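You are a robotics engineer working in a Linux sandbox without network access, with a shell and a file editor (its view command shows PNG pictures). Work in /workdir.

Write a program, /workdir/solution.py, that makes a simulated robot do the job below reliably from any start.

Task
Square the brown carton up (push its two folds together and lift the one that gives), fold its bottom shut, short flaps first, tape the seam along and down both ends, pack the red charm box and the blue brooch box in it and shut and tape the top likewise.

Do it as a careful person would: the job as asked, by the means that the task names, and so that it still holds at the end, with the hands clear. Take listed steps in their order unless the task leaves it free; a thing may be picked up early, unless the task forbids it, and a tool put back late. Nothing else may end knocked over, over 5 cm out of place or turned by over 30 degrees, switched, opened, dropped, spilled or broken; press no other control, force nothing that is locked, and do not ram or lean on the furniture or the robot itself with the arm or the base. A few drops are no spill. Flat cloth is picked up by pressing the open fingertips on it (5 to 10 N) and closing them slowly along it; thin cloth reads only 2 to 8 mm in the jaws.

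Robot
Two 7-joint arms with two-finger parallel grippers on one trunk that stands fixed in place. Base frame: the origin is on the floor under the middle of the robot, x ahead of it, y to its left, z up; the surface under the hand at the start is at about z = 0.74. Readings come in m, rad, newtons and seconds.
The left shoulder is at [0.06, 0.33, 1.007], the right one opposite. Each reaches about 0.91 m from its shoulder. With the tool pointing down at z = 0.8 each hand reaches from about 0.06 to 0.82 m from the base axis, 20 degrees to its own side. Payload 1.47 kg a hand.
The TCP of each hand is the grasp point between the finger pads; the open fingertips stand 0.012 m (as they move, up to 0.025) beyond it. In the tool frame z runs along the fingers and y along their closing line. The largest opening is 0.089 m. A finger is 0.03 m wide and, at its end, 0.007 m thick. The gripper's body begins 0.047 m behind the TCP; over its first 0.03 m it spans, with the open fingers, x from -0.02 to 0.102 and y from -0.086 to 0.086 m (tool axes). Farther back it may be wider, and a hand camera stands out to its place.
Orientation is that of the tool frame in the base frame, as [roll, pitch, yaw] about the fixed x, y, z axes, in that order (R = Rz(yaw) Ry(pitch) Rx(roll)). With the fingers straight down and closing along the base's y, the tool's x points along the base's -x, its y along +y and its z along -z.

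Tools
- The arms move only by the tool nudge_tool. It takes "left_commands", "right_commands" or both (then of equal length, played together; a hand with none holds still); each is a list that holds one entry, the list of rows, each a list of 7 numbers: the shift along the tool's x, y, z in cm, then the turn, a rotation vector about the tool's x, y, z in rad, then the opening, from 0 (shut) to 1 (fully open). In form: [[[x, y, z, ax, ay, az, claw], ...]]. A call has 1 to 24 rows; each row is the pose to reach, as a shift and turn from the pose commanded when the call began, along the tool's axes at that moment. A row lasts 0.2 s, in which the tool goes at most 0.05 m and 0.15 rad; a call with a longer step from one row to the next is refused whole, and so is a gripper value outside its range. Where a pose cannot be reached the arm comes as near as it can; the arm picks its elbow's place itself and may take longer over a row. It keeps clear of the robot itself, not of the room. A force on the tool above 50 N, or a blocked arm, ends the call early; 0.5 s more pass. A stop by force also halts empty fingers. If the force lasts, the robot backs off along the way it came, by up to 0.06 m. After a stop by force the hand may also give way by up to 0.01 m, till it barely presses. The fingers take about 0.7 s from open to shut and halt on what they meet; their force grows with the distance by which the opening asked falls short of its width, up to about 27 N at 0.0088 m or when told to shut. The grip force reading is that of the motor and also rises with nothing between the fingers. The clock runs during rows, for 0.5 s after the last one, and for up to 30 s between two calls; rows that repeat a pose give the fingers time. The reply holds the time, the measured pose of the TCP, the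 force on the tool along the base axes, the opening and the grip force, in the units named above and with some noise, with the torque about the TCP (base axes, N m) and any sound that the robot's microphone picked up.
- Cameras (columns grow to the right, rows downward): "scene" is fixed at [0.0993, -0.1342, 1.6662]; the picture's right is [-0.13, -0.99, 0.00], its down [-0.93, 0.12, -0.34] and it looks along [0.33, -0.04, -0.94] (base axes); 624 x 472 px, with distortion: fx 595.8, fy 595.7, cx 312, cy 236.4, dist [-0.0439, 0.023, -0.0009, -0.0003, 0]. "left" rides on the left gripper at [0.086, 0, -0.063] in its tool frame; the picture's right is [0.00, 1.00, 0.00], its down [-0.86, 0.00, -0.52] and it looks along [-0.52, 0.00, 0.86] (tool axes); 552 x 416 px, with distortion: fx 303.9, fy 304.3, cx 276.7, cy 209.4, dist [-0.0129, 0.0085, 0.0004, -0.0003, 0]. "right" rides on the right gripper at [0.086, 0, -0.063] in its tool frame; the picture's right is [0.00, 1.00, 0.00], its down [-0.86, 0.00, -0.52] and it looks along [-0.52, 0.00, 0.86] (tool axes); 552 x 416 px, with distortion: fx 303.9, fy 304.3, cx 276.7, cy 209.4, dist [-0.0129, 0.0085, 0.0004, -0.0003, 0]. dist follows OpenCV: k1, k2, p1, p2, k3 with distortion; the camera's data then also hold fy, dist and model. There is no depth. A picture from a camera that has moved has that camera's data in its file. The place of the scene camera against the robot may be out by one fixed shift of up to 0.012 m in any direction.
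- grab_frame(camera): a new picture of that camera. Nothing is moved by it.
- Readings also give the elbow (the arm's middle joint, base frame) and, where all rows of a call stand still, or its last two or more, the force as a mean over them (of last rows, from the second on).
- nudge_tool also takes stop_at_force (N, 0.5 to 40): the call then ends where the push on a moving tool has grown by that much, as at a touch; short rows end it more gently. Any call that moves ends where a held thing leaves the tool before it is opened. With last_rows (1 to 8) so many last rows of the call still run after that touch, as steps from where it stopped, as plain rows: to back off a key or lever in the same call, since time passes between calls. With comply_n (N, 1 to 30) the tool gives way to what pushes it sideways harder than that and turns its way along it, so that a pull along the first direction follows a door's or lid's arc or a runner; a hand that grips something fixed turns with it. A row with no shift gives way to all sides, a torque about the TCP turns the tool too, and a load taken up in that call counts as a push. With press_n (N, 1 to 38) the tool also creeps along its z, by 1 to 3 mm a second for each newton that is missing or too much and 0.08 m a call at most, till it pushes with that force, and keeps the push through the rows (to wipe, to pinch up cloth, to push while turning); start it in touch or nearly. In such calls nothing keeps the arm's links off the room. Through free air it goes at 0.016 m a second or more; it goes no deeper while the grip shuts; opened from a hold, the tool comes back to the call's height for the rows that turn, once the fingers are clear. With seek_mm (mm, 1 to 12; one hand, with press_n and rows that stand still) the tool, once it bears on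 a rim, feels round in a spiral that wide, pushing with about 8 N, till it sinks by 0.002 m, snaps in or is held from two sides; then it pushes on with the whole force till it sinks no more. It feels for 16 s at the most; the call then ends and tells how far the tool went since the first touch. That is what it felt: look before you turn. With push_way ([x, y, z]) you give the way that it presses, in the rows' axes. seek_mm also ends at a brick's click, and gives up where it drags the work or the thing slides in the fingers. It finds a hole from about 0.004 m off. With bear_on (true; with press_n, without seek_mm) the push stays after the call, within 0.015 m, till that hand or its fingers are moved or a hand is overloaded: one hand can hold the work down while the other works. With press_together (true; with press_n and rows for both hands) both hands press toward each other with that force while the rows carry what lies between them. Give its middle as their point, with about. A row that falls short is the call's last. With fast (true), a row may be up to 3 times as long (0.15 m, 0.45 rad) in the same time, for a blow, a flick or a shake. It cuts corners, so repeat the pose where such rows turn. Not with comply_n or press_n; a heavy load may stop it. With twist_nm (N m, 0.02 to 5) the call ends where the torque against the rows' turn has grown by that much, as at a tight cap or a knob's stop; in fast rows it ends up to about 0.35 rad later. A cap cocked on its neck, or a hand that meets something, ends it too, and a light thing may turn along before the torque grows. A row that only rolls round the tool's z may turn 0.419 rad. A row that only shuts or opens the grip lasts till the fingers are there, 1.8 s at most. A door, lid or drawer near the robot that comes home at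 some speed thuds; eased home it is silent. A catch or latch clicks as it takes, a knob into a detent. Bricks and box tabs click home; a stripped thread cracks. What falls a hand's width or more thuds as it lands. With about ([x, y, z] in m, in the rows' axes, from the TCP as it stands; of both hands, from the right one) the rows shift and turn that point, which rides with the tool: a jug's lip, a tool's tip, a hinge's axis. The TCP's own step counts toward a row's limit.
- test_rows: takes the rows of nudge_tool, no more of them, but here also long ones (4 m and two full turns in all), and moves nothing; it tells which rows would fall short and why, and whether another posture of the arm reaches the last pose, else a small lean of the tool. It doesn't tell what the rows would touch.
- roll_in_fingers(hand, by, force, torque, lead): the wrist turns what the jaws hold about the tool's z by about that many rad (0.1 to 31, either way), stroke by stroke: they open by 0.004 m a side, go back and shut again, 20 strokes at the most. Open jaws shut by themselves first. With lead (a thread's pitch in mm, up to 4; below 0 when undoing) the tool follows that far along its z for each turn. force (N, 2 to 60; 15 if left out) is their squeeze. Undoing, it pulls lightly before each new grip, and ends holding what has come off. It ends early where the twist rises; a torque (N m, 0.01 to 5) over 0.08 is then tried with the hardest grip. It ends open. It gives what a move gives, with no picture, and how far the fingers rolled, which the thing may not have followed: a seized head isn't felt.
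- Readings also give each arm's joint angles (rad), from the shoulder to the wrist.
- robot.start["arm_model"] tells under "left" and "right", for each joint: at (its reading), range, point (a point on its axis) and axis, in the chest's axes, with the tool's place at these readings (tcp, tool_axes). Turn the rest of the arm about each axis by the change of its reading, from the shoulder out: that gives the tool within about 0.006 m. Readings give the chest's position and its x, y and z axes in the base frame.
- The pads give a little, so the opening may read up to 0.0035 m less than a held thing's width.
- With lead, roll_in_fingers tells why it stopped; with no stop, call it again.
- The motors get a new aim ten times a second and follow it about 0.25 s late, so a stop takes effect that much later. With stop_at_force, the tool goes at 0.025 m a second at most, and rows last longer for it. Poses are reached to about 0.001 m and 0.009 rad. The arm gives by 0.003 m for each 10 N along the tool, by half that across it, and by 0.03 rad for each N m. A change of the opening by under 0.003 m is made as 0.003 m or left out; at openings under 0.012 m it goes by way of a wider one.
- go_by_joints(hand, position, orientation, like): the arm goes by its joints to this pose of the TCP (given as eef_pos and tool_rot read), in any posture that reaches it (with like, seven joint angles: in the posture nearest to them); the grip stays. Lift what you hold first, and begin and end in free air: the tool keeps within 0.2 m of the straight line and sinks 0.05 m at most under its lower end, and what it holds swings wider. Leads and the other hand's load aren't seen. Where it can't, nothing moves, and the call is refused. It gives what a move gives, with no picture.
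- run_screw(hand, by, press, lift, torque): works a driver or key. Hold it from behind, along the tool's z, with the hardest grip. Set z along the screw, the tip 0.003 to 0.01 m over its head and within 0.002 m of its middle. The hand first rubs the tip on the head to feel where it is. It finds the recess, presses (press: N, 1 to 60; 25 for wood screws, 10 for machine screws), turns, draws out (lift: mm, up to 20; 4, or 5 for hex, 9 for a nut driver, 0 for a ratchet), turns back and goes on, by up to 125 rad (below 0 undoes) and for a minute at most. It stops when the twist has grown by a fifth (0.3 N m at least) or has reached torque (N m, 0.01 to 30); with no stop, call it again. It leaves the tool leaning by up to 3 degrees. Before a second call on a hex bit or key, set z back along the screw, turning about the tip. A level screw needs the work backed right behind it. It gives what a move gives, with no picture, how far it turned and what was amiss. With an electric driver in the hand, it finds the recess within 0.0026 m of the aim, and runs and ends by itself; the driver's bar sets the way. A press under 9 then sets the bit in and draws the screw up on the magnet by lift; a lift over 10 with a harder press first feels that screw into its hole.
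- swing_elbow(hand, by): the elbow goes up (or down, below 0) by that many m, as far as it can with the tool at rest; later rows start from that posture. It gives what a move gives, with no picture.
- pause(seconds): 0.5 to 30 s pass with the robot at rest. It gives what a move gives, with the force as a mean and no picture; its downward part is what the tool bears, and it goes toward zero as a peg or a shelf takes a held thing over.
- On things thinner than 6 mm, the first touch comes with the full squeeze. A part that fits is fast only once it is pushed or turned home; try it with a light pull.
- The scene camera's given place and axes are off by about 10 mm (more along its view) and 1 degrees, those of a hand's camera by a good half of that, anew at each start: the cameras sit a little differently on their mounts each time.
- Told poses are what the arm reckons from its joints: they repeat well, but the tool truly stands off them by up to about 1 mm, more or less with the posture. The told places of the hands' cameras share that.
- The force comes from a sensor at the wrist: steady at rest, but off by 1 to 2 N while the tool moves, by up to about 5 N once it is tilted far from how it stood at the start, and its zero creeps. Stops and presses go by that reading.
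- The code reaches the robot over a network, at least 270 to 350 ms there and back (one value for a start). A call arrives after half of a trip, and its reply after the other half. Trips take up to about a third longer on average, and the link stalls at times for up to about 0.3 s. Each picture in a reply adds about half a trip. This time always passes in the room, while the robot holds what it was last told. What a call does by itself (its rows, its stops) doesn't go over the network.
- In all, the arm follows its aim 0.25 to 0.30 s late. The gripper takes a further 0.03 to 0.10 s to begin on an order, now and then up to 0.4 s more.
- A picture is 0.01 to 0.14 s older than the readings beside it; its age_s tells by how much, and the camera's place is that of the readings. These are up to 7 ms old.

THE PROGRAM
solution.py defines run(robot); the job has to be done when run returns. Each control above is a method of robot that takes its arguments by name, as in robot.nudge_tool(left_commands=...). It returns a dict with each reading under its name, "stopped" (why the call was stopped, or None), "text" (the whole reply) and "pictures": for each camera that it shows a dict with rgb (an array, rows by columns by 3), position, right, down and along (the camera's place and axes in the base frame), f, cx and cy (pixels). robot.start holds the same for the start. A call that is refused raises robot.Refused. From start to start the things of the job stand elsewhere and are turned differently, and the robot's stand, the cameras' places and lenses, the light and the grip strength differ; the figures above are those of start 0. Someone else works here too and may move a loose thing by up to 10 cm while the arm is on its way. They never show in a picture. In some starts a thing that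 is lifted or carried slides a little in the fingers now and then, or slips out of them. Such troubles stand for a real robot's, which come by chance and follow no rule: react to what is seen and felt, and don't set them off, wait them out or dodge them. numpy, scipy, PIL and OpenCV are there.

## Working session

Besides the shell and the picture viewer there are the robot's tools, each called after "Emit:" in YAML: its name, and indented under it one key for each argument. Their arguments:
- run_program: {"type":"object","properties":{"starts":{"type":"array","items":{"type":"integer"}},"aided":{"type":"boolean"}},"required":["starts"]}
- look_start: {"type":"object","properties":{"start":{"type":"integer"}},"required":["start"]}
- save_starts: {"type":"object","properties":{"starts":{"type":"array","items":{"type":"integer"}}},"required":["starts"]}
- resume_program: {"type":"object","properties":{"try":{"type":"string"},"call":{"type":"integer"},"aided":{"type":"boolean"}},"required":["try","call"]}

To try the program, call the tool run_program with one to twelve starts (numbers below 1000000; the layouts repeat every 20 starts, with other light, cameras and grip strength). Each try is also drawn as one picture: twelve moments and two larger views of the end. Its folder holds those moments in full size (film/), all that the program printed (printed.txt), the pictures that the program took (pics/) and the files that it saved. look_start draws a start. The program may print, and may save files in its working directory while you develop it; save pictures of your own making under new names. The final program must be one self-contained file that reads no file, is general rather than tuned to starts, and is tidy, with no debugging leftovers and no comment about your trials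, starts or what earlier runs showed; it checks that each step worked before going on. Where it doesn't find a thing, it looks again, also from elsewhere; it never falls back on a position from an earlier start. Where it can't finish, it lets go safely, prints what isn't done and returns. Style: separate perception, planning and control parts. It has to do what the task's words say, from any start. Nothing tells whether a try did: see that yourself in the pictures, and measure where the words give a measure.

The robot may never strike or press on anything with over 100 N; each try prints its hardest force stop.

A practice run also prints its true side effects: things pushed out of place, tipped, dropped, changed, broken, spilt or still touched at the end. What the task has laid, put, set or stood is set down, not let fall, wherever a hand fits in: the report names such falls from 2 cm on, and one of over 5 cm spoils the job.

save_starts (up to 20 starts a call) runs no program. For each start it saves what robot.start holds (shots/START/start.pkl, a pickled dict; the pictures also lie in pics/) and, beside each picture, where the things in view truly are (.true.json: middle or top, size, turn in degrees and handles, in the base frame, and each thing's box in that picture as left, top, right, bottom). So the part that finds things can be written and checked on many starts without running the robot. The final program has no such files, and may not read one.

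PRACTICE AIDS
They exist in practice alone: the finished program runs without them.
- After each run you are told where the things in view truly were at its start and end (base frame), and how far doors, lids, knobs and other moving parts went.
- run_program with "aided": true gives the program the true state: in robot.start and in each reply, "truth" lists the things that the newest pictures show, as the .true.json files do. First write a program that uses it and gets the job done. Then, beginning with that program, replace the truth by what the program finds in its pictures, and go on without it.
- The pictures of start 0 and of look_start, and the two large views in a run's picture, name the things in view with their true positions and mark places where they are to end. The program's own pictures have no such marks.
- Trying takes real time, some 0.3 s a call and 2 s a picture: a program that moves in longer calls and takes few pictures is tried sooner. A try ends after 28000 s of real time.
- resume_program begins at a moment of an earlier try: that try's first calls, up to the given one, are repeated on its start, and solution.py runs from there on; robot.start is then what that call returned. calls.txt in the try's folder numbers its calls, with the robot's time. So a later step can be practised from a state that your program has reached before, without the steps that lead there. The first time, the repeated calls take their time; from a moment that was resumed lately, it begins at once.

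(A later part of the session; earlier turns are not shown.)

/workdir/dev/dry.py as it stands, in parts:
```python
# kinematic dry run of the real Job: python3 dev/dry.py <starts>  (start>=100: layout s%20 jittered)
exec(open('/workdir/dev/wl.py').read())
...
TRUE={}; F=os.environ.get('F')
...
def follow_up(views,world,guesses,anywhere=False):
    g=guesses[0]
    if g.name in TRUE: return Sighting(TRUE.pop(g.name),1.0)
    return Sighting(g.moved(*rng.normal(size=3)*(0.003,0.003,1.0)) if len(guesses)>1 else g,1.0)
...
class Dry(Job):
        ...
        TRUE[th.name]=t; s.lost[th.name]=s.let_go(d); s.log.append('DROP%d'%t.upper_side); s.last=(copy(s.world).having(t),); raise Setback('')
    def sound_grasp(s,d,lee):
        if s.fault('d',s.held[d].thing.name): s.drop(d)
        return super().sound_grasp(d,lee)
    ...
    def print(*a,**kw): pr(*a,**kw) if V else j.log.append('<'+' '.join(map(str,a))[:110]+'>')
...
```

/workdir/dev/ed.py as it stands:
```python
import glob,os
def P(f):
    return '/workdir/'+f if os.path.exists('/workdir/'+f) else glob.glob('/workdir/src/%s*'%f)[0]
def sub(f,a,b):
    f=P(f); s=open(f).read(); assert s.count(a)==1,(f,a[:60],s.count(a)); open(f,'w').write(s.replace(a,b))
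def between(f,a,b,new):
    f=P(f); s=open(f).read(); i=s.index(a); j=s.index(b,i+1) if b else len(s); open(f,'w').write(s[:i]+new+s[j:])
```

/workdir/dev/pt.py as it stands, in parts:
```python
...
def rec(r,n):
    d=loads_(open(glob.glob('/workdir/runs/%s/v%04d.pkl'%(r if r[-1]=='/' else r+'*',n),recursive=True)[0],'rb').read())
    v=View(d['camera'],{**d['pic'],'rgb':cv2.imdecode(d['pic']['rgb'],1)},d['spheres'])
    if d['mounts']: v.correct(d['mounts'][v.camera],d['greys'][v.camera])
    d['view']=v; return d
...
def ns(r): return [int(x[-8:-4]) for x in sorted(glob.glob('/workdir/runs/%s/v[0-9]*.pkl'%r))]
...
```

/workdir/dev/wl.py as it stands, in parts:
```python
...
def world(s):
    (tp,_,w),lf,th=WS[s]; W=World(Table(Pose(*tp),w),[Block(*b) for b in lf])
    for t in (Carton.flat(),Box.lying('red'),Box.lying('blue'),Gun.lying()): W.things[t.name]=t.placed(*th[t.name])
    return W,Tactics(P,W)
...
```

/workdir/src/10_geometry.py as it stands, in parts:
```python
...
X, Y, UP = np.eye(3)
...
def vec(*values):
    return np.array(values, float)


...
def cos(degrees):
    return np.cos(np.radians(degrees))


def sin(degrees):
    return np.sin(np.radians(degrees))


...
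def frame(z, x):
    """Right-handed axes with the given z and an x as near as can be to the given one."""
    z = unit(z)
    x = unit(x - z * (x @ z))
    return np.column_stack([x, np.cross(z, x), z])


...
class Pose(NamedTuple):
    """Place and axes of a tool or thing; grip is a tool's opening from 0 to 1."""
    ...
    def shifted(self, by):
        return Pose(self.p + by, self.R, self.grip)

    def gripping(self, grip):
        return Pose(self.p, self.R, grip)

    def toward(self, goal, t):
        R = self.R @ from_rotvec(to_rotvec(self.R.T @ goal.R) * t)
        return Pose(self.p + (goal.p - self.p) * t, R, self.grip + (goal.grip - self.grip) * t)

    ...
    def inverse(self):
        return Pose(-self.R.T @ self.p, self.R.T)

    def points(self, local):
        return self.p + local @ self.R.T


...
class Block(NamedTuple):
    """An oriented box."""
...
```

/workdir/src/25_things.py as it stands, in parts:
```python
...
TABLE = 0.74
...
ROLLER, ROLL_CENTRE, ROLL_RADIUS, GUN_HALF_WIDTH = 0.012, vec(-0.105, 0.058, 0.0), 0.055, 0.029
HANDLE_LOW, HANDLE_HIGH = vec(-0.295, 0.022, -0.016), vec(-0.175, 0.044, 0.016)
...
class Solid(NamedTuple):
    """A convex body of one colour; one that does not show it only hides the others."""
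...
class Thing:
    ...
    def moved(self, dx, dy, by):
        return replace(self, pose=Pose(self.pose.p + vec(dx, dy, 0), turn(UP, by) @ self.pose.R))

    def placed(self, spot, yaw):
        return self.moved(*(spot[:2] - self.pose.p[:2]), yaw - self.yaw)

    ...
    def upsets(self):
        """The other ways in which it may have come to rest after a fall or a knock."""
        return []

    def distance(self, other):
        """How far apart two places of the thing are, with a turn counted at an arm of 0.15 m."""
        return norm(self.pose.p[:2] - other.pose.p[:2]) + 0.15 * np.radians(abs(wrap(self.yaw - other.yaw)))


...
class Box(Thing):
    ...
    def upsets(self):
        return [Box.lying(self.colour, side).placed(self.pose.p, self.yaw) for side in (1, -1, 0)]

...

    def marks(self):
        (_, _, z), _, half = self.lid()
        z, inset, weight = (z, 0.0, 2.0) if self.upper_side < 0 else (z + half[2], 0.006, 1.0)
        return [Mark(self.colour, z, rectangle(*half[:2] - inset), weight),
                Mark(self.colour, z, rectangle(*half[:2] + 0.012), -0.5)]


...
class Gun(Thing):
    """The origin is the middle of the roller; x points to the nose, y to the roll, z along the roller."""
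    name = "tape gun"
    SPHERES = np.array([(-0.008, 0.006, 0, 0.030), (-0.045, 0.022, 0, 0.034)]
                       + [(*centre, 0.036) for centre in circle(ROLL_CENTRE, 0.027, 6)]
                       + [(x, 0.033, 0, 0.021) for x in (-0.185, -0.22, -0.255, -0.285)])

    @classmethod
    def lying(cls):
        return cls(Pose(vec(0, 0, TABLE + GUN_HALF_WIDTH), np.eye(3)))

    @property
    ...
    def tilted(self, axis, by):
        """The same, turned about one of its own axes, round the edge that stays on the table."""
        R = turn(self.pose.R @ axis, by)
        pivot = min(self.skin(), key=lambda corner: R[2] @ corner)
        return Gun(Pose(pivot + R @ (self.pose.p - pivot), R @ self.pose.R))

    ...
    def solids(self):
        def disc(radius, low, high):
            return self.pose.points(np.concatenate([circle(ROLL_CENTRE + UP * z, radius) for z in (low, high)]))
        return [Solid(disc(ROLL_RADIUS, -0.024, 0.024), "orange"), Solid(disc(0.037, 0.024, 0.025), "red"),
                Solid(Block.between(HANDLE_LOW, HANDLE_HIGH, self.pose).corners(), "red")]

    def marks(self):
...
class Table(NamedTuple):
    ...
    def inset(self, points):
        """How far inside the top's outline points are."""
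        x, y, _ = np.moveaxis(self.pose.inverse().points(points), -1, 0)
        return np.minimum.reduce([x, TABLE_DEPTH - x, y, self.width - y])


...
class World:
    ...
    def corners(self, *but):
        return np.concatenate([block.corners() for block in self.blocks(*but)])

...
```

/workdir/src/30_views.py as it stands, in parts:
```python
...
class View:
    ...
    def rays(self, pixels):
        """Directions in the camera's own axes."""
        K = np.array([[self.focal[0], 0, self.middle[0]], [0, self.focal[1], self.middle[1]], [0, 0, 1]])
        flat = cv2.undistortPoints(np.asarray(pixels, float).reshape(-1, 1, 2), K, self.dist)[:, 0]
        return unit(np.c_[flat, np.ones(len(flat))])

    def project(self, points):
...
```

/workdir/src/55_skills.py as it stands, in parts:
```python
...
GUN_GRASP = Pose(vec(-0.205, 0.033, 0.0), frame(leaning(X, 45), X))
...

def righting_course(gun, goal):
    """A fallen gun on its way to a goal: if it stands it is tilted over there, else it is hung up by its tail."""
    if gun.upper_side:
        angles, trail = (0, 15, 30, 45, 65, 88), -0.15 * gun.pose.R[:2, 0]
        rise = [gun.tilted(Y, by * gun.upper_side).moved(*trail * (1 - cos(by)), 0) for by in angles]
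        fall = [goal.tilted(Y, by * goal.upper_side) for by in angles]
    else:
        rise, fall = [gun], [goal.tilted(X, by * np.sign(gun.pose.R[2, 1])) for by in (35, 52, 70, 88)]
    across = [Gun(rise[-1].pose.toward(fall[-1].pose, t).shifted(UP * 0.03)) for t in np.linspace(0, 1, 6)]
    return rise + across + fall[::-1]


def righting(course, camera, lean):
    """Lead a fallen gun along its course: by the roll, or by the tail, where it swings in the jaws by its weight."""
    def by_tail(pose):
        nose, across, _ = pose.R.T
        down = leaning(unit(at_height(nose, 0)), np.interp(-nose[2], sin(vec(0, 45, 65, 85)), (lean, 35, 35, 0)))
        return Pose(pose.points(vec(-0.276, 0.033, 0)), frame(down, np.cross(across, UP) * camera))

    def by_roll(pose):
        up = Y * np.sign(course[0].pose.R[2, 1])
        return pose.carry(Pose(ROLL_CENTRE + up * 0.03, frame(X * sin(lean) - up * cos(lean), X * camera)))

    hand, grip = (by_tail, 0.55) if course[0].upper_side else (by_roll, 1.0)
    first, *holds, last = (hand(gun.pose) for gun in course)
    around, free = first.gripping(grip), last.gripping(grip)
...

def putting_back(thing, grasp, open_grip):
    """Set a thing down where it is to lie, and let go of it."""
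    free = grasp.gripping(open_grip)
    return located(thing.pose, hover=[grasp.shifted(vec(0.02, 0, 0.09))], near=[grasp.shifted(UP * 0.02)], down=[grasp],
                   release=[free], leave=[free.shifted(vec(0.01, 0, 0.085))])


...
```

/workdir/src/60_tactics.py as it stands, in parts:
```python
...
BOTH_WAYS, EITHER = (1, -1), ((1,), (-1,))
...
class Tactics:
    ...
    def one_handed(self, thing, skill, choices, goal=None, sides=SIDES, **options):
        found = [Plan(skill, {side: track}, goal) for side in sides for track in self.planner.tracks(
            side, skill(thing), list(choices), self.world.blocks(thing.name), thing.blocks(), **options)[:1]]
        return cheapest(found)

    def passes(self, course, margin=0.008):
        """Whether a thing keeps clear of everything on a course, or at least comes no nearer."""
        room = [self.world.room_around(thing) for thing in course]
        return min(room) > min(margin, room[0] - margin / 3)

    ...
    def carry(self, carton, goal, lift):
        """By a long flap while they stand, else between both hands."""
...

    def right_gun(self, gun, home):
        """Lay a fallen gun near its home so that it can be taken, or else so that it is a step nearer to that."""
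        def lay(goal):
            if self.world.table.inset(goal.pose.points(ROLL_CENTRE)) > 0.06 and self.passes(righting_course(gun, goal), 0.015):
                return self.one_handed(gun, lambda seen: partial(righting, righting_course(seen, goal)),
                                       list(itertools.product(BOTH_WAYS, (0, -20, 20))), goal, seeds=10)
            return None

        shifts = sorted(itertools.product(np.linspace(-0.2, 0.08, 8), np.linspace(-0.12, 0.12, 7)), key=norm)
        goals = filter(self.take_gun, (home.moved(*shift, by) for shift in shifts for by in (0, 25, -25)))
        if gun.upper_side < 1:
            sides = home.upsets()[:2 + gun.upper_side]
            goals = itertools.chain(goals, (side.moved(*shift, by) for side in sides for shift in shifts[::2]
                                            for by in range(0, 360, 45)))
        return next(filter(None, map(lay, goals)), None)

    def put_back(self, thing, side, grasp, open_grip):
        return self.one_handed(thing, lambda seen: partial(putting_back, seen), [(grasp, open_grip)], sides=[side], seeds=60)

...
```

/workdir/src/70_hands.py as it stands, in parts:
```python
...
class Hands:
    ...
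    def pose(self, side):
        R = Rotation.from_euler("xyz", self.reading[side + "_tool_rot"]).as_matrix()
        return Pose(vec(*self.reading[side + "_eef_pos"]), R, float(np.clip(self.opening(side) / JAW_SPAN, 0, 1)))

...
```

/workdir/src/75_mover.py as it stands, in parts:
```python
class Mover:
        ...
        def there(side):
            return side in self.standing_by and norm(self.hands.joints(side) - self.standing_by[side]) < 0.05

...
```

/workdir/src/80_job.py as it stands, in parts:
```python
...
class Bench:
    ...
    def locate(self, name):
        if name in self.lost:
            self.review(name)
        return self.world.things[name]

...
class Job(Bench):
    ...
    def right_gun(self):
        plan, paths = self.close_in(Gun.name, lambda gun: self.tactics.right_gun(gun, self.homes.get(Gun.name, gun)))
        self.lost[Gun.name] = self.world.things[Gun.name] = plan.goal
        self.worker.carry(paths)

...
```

View /workdir/view/a.png

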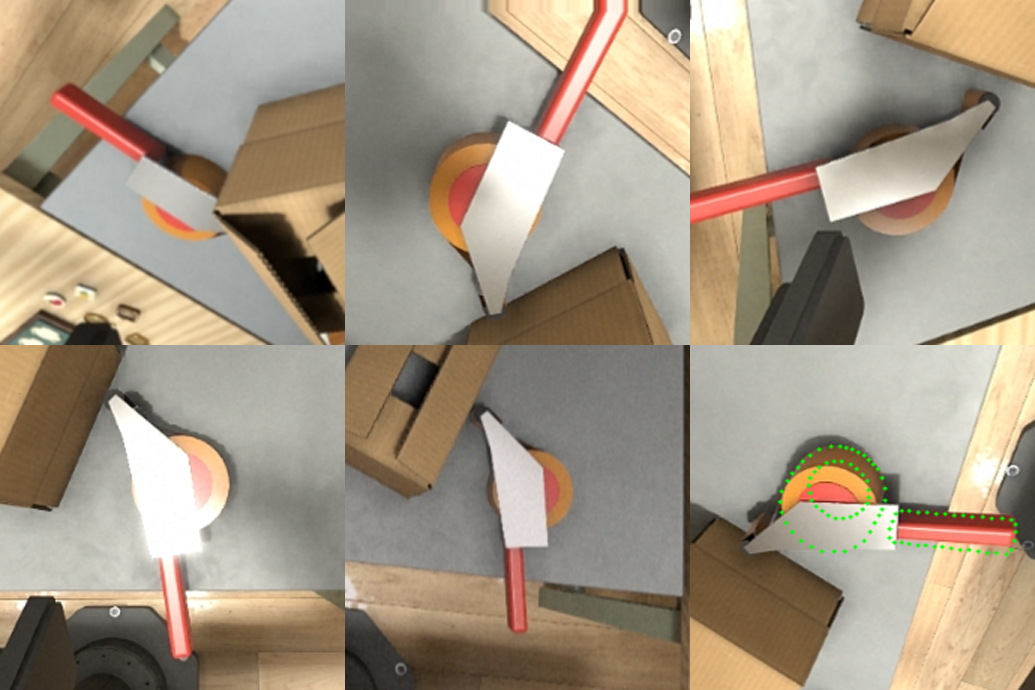

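```bash
cd /workdir; export OMP_NUM_THREADS=1 OPENBLAS_NUM_THREADS=1; cat > /tmp/e.py <<'EOF'
exec(open('/workdir/dev/ed.py').read())
between('55','def righting_course(gun, goal):','def putting_back(','''def righting_course(gun, goal):
    """A fallen gun on its way to a goal, where it is tilted over if it stands, or stood up if it lies the wrong way."""
    if not gun.upper_side:
        lift, ending = 0.02, [goal.tilted(X, by * np.sign(gun.pose.R[2, 1])) for by in (88, 70, 52, 35)]
    elif gun.upper_side == goal.upper_side:
        lift, ending = 0.0, [goal]
    else:
        lift, ending = 0.0, [goal.upsets()[1].tilted(X, -by).tilted(UP, -by / 6.5) for by in (0, 20, 40, 60, 78)]
    across = [Gun(gun.pose.toward(ending[0].pose, t).shifted(UP * lift)) for t in np.linspace(0, 1, 7)]
    return [gun, *across, *ending]


def righting(course, camera, lean):
    """Lead a fallen gun along its course: by the roll if it stands, else by the handle with its head on the table."""
    gun = course[0]
    up = np.round(gun.pose.R[2])
    spot, grip = (GUN_GRASP.p, 0.6) if gun.upper_side else (ROLL_CENTRE + up * 0.03, 1.0)
    grasp = Pose(spot, frame(X * sin(lean) - up * cos(lean), X * camera))
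    first, *holds, last = (there.pose.carry(grasp) for there in course)
    around, free = first.gripping(grip), last.gripping(grip)
    return dict(hover=[around.shifted(UP * 0.085)], near=[around], carry=[hold.shifted(UP * 0.003) for hold in holds],
                down=[last], release=[free], leave=[free.shifted(-free.R[:, 2] * 0.1)])


''')
between('60','    def right_gun(self, gun, home):','    def put_back(','''    def right_gun(self, gun, home):
        """Lay a fallen gun near its home so that it can be taken, or else so that it is a step nearer to that."""
        def lay(goal):
            course = righting_course(gun, goal)
            rolls = np.array([there.pose.points(ROLL_CENTRE) for there in (*course[4:], goal)])
            if self.world.table.inset(rolls).min() < 0.05 or not self.passes([*course, goal], 0.015):
                return None
            return self.one_handed(gun, lambda seen: partial(righting, righting_course(seen, goal)),
                                   list(itertools.product(BOTH_WAYS, (0, 20, 40, -25))), goal, seeds=8)

        shifts = sorted(itertools.product(np.linspace(-0.2, 0.08, 8), np.linspace(-0.08, 0.2, 8)), key=norm)
        goals = filter(self.take_gun, (home.moved(*shift, by) for shift in shifts for by in (0, 25, -25)))
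        lying = home.upsets()[gun.upper_side < 0]
        halts = (lying.moved(*shift, by) for by in (0, 45, -45, 90, -90, 135, -135, 180) for shift in shifts[::2])
        return next(filter(None, map(lay, itertools.chain(goals, (halt for halt in halts if halt.distance(gun) > 0.1)))), None)

''')
between('25','''        return [Solid(disc(ROLL_RADIUS''','''    def marks(self):
        def mark(''','''
        plate = self.pose.points(np.c_[self.PLATE, np.full(len(self.PLATE), -GUN_HALF_WIDTH)])
        side = Solid(plate, "orange", False) if self.pose.R[2, 2] < -0.7 else Solid(disc(0.037, 0.024, 0.025), "red")
        return [Solid(disc(ROLL_RADIUS, -0.024, 0.024), "orange"), side,
                Solid(Block.between(HANDLE_LOW, HANDLE_HIGH, self.pose).corners(), "red")]

''')
sub('25','''    SPHERES = np.array([(-0.008''','''    PLATE = ((0.006, -0.005), (0.006, 0.005), (-0.08, 0.07), (-0.176, 0.07), (-0.176, 0.01))
    SPHERES = np.array([(-0.008''')
EOF
python3 /tmp/e.py; cat > /tmp/b.py <<'EOF'
exec(open('/workdir/dev/pt.py').read())
r='070_start45/'
g=Gun.lying().upsets()[1].placed(vec(.564,-.171),10)
v=rec(r,288)['view']; c=v.project(g.pose.points(vec(-.14,.04,0)))
for px in ((481,412),(489,411),(543,467),(547,546),(505,547),(495,470)):
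    p=c+(vec(*px)-vec(345,345))/1.5-114.5; ray=v.pose.R@v.rays(p)[0]; P=v.pose.p+ray*(TABLE+.056-v.pose.p[2])/ray[2]; print((g.pose.inverse().points(P)*1000).round()[:2],end=' ')
for a,b in((240,246),(249,290)):
    D=[rec(r,n) for n in ns(r) if a<n<=b]; s=follow_up([d['view'] for d in D],D[-1]['world'],[Gun.lying().placed(vec(.66,-.28),0)],True); print(s.support,s.thing.upper_side,s.thing.pose.p,s.thing.yaw)
r='051_start2/'
for a,b in((236,243),):
    D=[rec(r,n) for n in ns(r) if a<n<=b]; s=follow_up([d['view'] for d in D],D[-1]['world'],[Gun.lying().placed(vec(.66,-.28),0)],True); print(s.support,s.thing.upper_side,s.thing.pose.p,s.thing.yaw)
EOF
python3 /tmp/b.py; sed -i 's/self.lost\[Gun.name\] = self.world.things\[Gun.name\] = plan.goal/self.lost[Gun.name] = self.world.things[Gun.name] = plan.goal/' src/80_job.py; python3 - <<'EOF'
exec(open('/workdir/dev/ed.py').read())
sub('dev/dry.py',"    def sound_grasp(s,d,lee):",'''    def right_gun(s):
        u=s.locate(Gun.name).upper_side; super().right_gun(); g=s.lost[Gun.name]; s.log.append('R%d>%d'%(u,g.upper_side))
        if u<0<g.upper_side: TRUE[Gun.name]=g.upsets()[2].moved(*g.pose.R[:2,1]*0.04,0)
    def sound_grasp(s,d,lee):''')
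EOF
(timeout 400 python3 dev/faults.py dg 14 17 2:4 062 > /tmp/f1.txt 2>&1 &); timeout 400 python3 dev/faults.py dg 5 8 0:2 062 > /tmp/f2.txt 2>&1; sleep 45; cut -c1-100 /tmp/f1.txt; echo; cut -c1-100 /tmp/f2.txt
```

```text
[ 5. -4.] [6. 7.] [-75.  75.] [-182.   69.] [-180.   13.] [-77.   8.] 0.3080568720379147 1 [ 0.563 -0.324  0.769] -11.134788003479937
0.20689655172413793 1 [ 0.56  -0.325  0.769] -12.22674789941205
0.5684210526315789 0 [ 0.626 -0.545  0.887] 11.445302900742858
ok2 ok2 ok1 ok3 ok1 ok3 
 46 2 False 17s gun_ 1.4 TAPE 1.2 DROP0 TAPE 1.2 <the hands have no room at the tape gun> TAPE 1.2 <
ok2 ok1 
 47 3 False 25s gun_ TAPE 1.4 DROP-1 TAPE 1.4 righ R-1>-1 righ R-1>-1 righ R-1>-1 <the hands have no
ok1 ok1 ok2 ok1 ok1 
 52 3 False 17s gun_ 1.6 TAPE 1.0 DROP0 TAPE 1.0 <the hands have no room at the tape gun> TAPE 1.0 <

 53 2 False 15s gun_ 1.2 TAPE 1.0 DROP-1 TAPE 1.0 <the hands have no room at the tape gun> TAPE 1.0 

 53 3 False 17s gun_ 1.2 TAPE 1.0 DROP-1 TAPE 1.0 righ R-1>-1 righ R-1>-1 righ R-1>-1 <the hands hav
ok1 ok1 ok2 ok3 ok1 ok1 

ok3 ok3 ok1 ok1 
 45 0 False 27s gun_ TAPE 1.3 DROP-1 TAPE 1.3 <the hands have no room at the tape gun> box_ TAPE 1.3
ok2 
 46 0 False 22s gun_ 1.4 TAPE 1.6 DROP-1 TAPE 1.6 <the hands have no room at the tape gun> box_ TAPE
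ok2 ok2 ok3 
 48 0 False 20s gun_ 2.0 TAPE 0.9 DROP-1 TAPE 0.9 righ R-1>-1 righ R-1>-1 righ R-1>-1 <the hands hav

 48 1 False 20s gun_ 2.0 TAPE 0.9 DROP-1 TAPE 0.9 righ R-1>-1 righ R-1>-1 righ R-1>-1 <the hands hav
ok1 ok1 ok2 ok2 ok2 ok7 ok1 ok7 ok6 ok3 ok1 ok1 
```

```bash
cd /workdir && ls && wc -l src/*.py && ls bak runs | tail -60
```

```text
bak
dev
exp
pics
runs
shots
solution.py
src
start0
view
   160 src/10_geometry.py
   128 src/20_robot_model.py
   370 src/25_things.py
   171 src/30_views.py
   255 src/35_finding.py
    81 src/40_watching.py
   184 src/50_motion_planning.py
   274 src/55_skills.py
   287 src/60_tactics.py
   136 src/70_hands.py
    66 src/75_mover.py
   135 src/78_worker.py
    51 src/79_taper.py
   414 src/80_job.py
     2 src/90_run.py
  2714 total
051_start9
052_start11
052_start14
052_start15
052_start17
052_start18
052_start19
052_start20
052_start21
052_start23
052_start24
052_start32
052_start6
053_start15
054_start15
055_start15
056_start15
057_start2
058_start22
058_start25
058_start27
058_start28
058_start29
058_start30
058_start33
058_start35
058_start36
058_start40
058_start41
058_start43
059_start15
060_start15
061_start15
061_start24
061_start25
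061_start28
061_start32
061_start35
061_start40
061_start6
062_start42
062_start44
062_start45
062_start46
062_start47
062_start48
062_start50
062_start52
062_start53
062_start55
062_start60
062_start61
063_start44
064_start44
065_start44
066_start44
067_start44
068_start45
069_start45
070_start45
```

```bash
cd /workdir && cat src/25_things.py
```

```text
# ======================================================================================
# Models of the things
# ======================================================================================

TABLE = 0.74
BOARD = 0.0035
HALF_LENGTH, HALF_WIDTH = 0.105, 0.075
LONG_HINGE, SHORT_HINGE, FLAP = 0.0504, 0.0464, 0.0766
BOTTOM, TOP = -1, 1
FLAT_SKEW = 2.0
ROLLER, ROLL_CENTRE, ROLL_RADIUS, GUN_HALF_WIDTH = 0.012, vec(-0.105, 0.058, 0.0), 0.055, 0.029
HANDLE_LOW, HANDLE_HIGH = vec(-0.295, 0.022, -0.016), vec(-0.175, 0.044, 0.016)
BOX_SIZES = {"red": vec(0.120, 0.052, 0.030), "blue": vec(0.085, 0.055, 0.034)}
LEAFLET_SIZE = vec(0.195, 0.42, 0.265)
TABLE_DEPTH = 0.62


class Solid(NamedTuple):
    """A convex body of one colour; one that does not show it only hides the others."""
    vertices: np.ndarray
    colour: str
    shows: bool = True


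class Mark(NamedTuple):
    """Level points about a thing's middle that show a colour or, with a negative weight, do not."""
    colour: str
    z: float
    points: np.ndarray
    weight: float


def rectangle(half_x, half_y, count=6):
    t = np.linspace(-1, 1, count, endpoint=False)
    side = np.c_[t, np.ones(count)]
    return np.r_[side, -side, side[:, ::-1] * (1, -1), side[:, ::-1] * (-1, 1)] * (half_x, half_y)


def circle(centre, radius, count=24):
    angles = np.arange(count) * 360 / count
    return centre + radius * np.c_[cos(angles), sin(angles), np.zeros(count)]


@dataclass(frozen=True)
class Thing:
    """Something that lies on the table."""
    pose: Pose

    @property
    def yaw(self):
        return bearing(self.pose.R[:, 0])

    def moved(self, dx, dy, by):
        return replace(self, pose=Pose(self.pose.p + vec(dx, dy, 0), turn(UP, by) @ self.pose.R))

    def placed(self, spot, yaw):
        return self.moved(*(spot[:2] - self.pose.p[:2]), yaw - self.yaw)

    def varied(self, x):
        """The thing with the changes that a fit may make; doubts() gives their likely sizes."""
        return self.moved(*x[:3])

    def doubts(self):
        return vec(0.02, 0.02, 8.0)

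    def upsets(self):
        """The other ways in which it may have come to rest after a fall or a knock."""
        return []

    def distance(self, other):
        """How far apart two places of the thing are, with a turn counted at an arm of 0.15 m."""
        return norm(self.pose.p[:2] - other.pose.p[:2]) + 0.15 * np.radians(abs(wrap(self.yaw - other.yaw)))


@dataclass(frozen=True)
class Box(Thing):
    """x runs along its length. Only its deep lid has the colour; upper_side is 1 with that up, -1 with it down, else 0."""
    colour: str = "red"
    upper_side: int = 1

    @classmethod
    def lying(cls, colour, upper_side=1):
        box = cls(Pose(UP * TABLE, np.eye(3)), colour, upper_side)
        return replace(box, pose=box.pose.shifted(UP * box.half[2]))

    @property
    def name(self):
        return self.colour + " box"

    @property
    def half(self):
        return BOX_SIZES[self.colour][[0, 1, 2] if self.upper_side else [0, 2, 1]] / 2

    def upsets(self):
        return [Box.lying(self.colour, side).placed(self.pose.p, self.yaw) for side in (1, -1, 0)]

    def blocks(self):
        return [Block(self.pose.p, self.pose.R, self.half)]

    def lid(self):
        less = 0.4 * self.half * (UP if self.upper_side else Y)
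        return Block(self.pose.points(less * self.upper_side), self.pose.R, self.half - less)

    def solids(self):
        base = [Solid(block.corners(), self.colour, False) for block in self.blocks() if self.upper_side < 0]
        return [Solid(self.lid().corners(), self.colour), *base]

    def marks(self):
        (_, _, z), _, half = self.lid()
        z, inset, weight = (z, 0.0, 2.0) if self.upper_side < 0 else (z + half[2], 0.006, 1.0)
        return [Mark(self.colour, z, rectangle(*half[:2] - inset), weight),
                Mark(self.colour, z, rectangle(*half[:2] + 0.012), -0.5)]


@dataclass(frozen=True)
class Gun(Thing):
    """The origin is the middle of the roller; x points to the nose, y to the roll, z along the roller."""
    name = "tape gun"
    PLATE = ((0.006, -0.005), (0.006, 0.005), (-0.08, 0.07), (-0.176, 0.07), (-0.176, 0.01))
    SPHERES = np.array([(-0.008, 0.006, 0, 0.030), (-0.045, 0.022, 0, 0.034)]
                       + [(*centre, 0.036) for centre in circle(ROLL_CENTRE, 0.027, 6)]
                       + [(x, 0.033, 0, 0.021) for x in (-0.185, -0.22, -0.255, -0.285)])

    @classmethod
    def lying(cls):
        return cls(Pose(vec(0, 0, TABLE + GUN_HALF_WIDTH), np.eye(3)))

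    @property
    def upper_side(self):
        """Which end of the roller is up, or 0 while it stands."""
        return int(np.round(self.pose.R[2, 2]))

    def lies_like(self, other):
        return self.upper_side == other.upper_side and self.distance(other) < 0.04

    def upsets(self):
        """On either side, on its roller and on its roll."""
        rests = ((0, 0, GUN_HALF_WIDTH), (180, 0, GUN_HALF_WIDTH), (90, -6.6, ROLLER), (-90, -21, 0.147))
        return [Gun(Pose(at_height(self.pose.p, TABLE + z), turn(UP, self.yaw) @ turn(Y, pitch) @ turn(X, roll)))
                for roll, pitch, z in rests]

    def skin(self):
        return np.concatenate([block.corners() for block in self.blocks()])

    def tilted(self, axis, by):
        """The same, turned about one of its own axes, round the edge that stays on the table."""
        R = turn(self.pose.R @ axis, by)
        pivot = min(self.skin(), key=lambda corner: R[2] @ corner)
        return Gun(Pose(pivot + R @ (self.pose.p - pivot), R @ self.pose.R))

    def blocks(self):
        z = GUN_HALF_WIDTH
        roll = [Block(self.pose.points(ROLL_CENTRE), self.pose.R @ turn(UP, a), vec(0.053, 0.022, z))
                for a in (0, 45, 90, 135)]
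        return roll + [Block.between((-0.295, 0.021, -z), (-0.16, 0.046, 0.017), self.pose),
                       Block.between((-0.07, -0.012, -z), (0.012, 0.04, z), self.pose)]

    def solids(self):
        def disc(radius, low, high):
            return self.pose.points(np.concatenate([circle(ROLL_CENTRE + UP * z, radius) for z in (low, high)]))

        plate = self.pose.points(np.c_[self.PLATE, np.full(len(self.PLATE), -GUN_HALF_WIDTH)])
        side = Solid(plate, "orange", False) if self.pose.R[2, 2] < -0.7 else Solid(disc(0.037, 0.024, 0.025), "red")
        return [Solid(disc(ROLL_RADIUS, -0.024, 0.024), "orange"), side,
                Solid(Block.between(HANDLE_LOW, HANDLE_HIGH, self.pose).corners(), "red")]

    def marks(self):
        def mark(colour, local, above, weight):
            points = local @ self.pose.R.T @ turn(UP, self.yaw)
            return Mark(colour, self.pose.p[2] + points[:, 2].mean() + above, points[:, :2], weight)

        handle = mark("red", np.linspace((-0.285, 0.033, 0), (-0.185, 0.033, 0), 12), 0.012, 0.4)
        if not self.upper_side:
            return [handle, mark("orange", ROLL_CENTRE + rectangle(0.03, 0.014) @ (X, UP), 0.045, 0.6)]
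        return [handle, mark("orange", circle(ROLL_CENTRE, 0.046), 0.024, 0.4),
                mark("red", circle(ROLL_CENTRE, 0.028), 0.024, 0.2)]


@dataclass(frozen=True)
class Carton(Thing):
    """x runs along the seam and z toward the top flaps; the origin is the middle of the tube.

    skew is the angle between its walls. flaps holds, for the bottom and for the top, how far the
    short flaps at -x and +x and the long flaps at -y and +y are folded in; taped holds the ends that are sealed.
    """
    skew: float = 90.0
    flaps: dict = field(default_factory=lambda: {BOTTOM: np.zeros(4), TOP: np.zeros(4)})
    taped: tuple = ()
    name = "carton"

    @classmethod
    def flat(cls):
        return cls(Pose(np.zeros(3), frame(vec(0, 1, 0), vec(1, 0, 0))), FLAT_SKEW).settled()

    @property
    def upper_end(self):
        """Which end is up, or 0 while it lies on a wall."""
        return int(np.round(self.pose.R[2, 2]))

    @property
    def yaw(self):
        axes = self.pose.R
        return bearing(axes[:, 0] if abs(axes[2, 0]) < 0.7 else axes[:, 1])

    @property
    def short_flaps(self):
        return self.flaps[self.upper_end][:2]

    @property
    def long_flaps(self):
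        return self.flaps[self.upper_end][2:]

    @property
    def floor_height(self):
        return self.pose.p[2] - SHORT_HINGE

    @property
    def lid_height(self):
        return self.pose.p[2] + LONG_HINGE + BOARD

    def panels(self):
        """Corners of the four walls and the eight flaps."""
        along, across = vec(1, 0, 0), vec(cos(self.skew), -sin(self.skew), 0)
        panels = []
        for index, (middle, edge, hinge) in enumerate(((-along * HALF_LENGTH, across * HALF_WIDTH, SHORT_HINGE),
                                                       (along * HALF_LENGTH, -across * HALF_WIDTH, SHORT_HINGE),
                                                       (across * HALF_WIDTH, along * HALF_LENGTH, LONG_HINGE),
                                                       (-across * HALF_WIDTH, -along * HALF_LENGTH, LONG_HINGE))):
            out = unit(np.cross(edge, UP))
            panels.append(middle + out * BOARD / 2 + CUBE @ np.array([edge, out * BOARD / 2, UP * hinge]))
            for end, angles in self.flaps.items():
                tipward = end * UP * cos(angles[index]) - out * sin(angles[index])
                face = end * UP * sin(angles[index]) + out * cos(angles[index])
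                halves = np.array([edge - unit(edge) * 0.002, face * BOARD / 2, tipward * FLAP / 2])
                panels.append(middle + end * UP * hinge + halves[1] + halves[2] + CUBE @ halves)
        return self.pose.points(np.array(panels))

    def skin(self):
        """Points all over its panels."""
        a, b = np.meshgrid(np.linspace(0, 1, 6), np.linspace(0, 1, 3))
        corners = self.panels()[:, None, :, :]
        first = corners[..., 0, :]
        return (first + a.reshape(-1, 1) * (corners[..., 4, :] - first)
                + b.reshape(-1, 1) * (corners[..., 1, :] - first)).reshape(-1, 3)

    def settled(self):
        """The same, resting on the table with the face that is lowest."""
        normals = np.array([Y, UP, vec(sin(self.skew), cos(self.skew), 0)]) @ self.pose.R.T
        upward = max([*normals, *-normals], key=lambda normal: normal[2])
        level = replace(self, pose=Pose(self.pose.p, swing_onto(upward, UP) @ self.pose.R))
        return replace(level, pose=level.pose.shifted(UP * (TABLE - level.panels()[..., 2].min())))

    def opened(self, skew):
        """The same at another skew, with the wall that it lies on where it is."""
        by = self.pose.R[:, 0] * HALF_WIDTH * (cos(skew) - cos(self.skew))
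        return replace(self, skew=skew, pose=self.pose.shifted(by)).settled()

    def folded(self, short=None, long=None):
        """The same with the upper end's short or long flaps at an angle."""
        angles = self.flaps[self.upper_end].copy()
        for which, angle in ((slice(0, 2), short), (slice(2, 4), long)):
            if angle is not None:
                angles[which] = angle
        return replace(self, flaps={**self.flaps, self.upper_end: angles})

    def sealed(self):
        return replace(self.folded(90, 90), taped=(*self.taped, self.upper_end))

    def tipped(self, axis, by):
        """The same, turned about a level axis, with its lowest point on the table."""
        turned = replace(self, pose=Pose(self.pose.p, turn(axis, by) @ self.pose.R))
        return replace(turned, pose=turned.pose.shifted(UP * (TABLE - turned.panels()[..., 2].min())))

    def upsets(self):
        return [self.tipped(axis, by).settled() for axis in self.pose.R.T[:2] for by in (90, -90) if self.upper_end]

    def bounds(self, origin):
        """Its least and greatest coordinates in a frame."""
        corners = origin.inverse().points(self.panels().reshape(-1, 3))
        return corners.min(0), corners.max(0)

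    def blocks(self):
        return [Block.between(*self.bounds(self.pose), self.pose)]

    def solids(self):
        return [Solid(corners, "tan") for corners in self.panels()]

    def marks(self):
        low, high = self.bounds(Pose(at_height(self.pose.p, 0), turn(UP, self.yaw)))
        middle, half = (low + high)[:2] / 2, (high - low)[:2] / 2
        top = high[2]
        if self.upper_end:
            top = self.lid_height if self.long_flaps.min() > 30 else top - 0.005
        return [Mark("tan", top, middle + rectangle(*half - 0.008)[np.abs(rectangle(1, 1)[:, 1]) > 0.6], 0.6),
                Mark("tan", TABLE + 0.007, middle + rectangle(*half - 0.008), 0.4),
                Mark("tan", top, middle + rectangle(*half + 0.012), -0.6)]

    def varied(self, x):
        carton = replace(self.moved(*x[:3]), skew=self.skew + x[3])
        if self.upper_end:
            return replace(carton, flaps={**self.flaps, self.upper_end: self.flaps[self.upper_end] + x[4:]})
        return carton.settled()

    def doubts(self):
        flaps = []
        if self.upper_end:
            covered = self.long_flaps.max() > 30
            flaps = np.repeat((0.01 if covered else 4.0, 0.01 if self.upper_end in self.taped else 4.0), 2)
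        return np.r_[super().doubts(), 0.01 if self.skew < 5 else 1.0 if self.taped else 4.0, flaps]


class Table(NamedTuple):
    """x runs from the near edge away from the robot, y from the right edge to the left."""
    pose: Pose
    width: float

    def inset(self, points):
        """How far inside the top's outline points are."""
        x, y, _ = np.moveaxis(self.pose.inverse().points(points), -1, 0)
        return np.minimum.reduce([x, TABLE_DEPTH - x, y, self.width - y])


ROBOT_STAND = [Block.between((-0.3, -0.6, 0.0), (0.17, 0.6, TABLE)), Block.between((-0.3, -0.12, 0.0), (-0.04, 0.12, 2.0))]


UNSEEN_ROOM = ROBOT_STAND + [Block.between((0.2, -1.2, 0.0), (1.3, 1.2, 0.86)),
                             Block.between((0.57, -1.2, 0.0), (1.3, 1.2, 1.03))]


class World:
    """The table, what stands around it, and by name the things that lie on it."""

    def __init__(self, table, leaflet):
        self.table, self.things = table, {}
        wall = (TABLE_DEPTH, -2, 0), (2, 2, 3)
        next_table = (-0.15, -2, 0), (1, -0.09, TABLE + 0.06)
        next_leaflet = (0.36, -2, 0), (1, -0.13, TABLE + 0.3)
        self.fixtures = ROBOT_STAND + leaflet + [Block.between(*span, table.pose) for span in (wall, next_table, next_leaflet)]

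    def having(self, thing):
        """The same world with a thing at another place."""
        world = copy(self)
        world.things = {**self.things, thing.name: thing}
        return world

    @property
    def middle(self):
        """The middle of the free part of the table."""
        return self.table.pose.points(vec(0.2, self.table.width / 2, TABLE))

    @property
    def boxes(self):
        return [thing for thing in self.things.values() if isinstance(thing, Box)]

    def blocks(self, *but):
        return self.fixtures + [block for name, thing in self.things.items() if name not in but for block in thing.blocks()]

    def corners(self, *but):
        return np.concatenate([block.corners() for block in self.blocks(*but)])

    def room(self, points, *but):
        """How far clouds of points are from the nearest obstacle."""
        return np.minimum.reduce([block.distance(points).min(-1) for block in self.blocks(*but)])

    def room_around(self, thing):
        """How far a thing is from everything else."""
        corners = self.corners(thing.name)
        return min(self.room(thing.skin(), thing.name), *(block.distance(corners).min() for block in thing.blocks()))
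```

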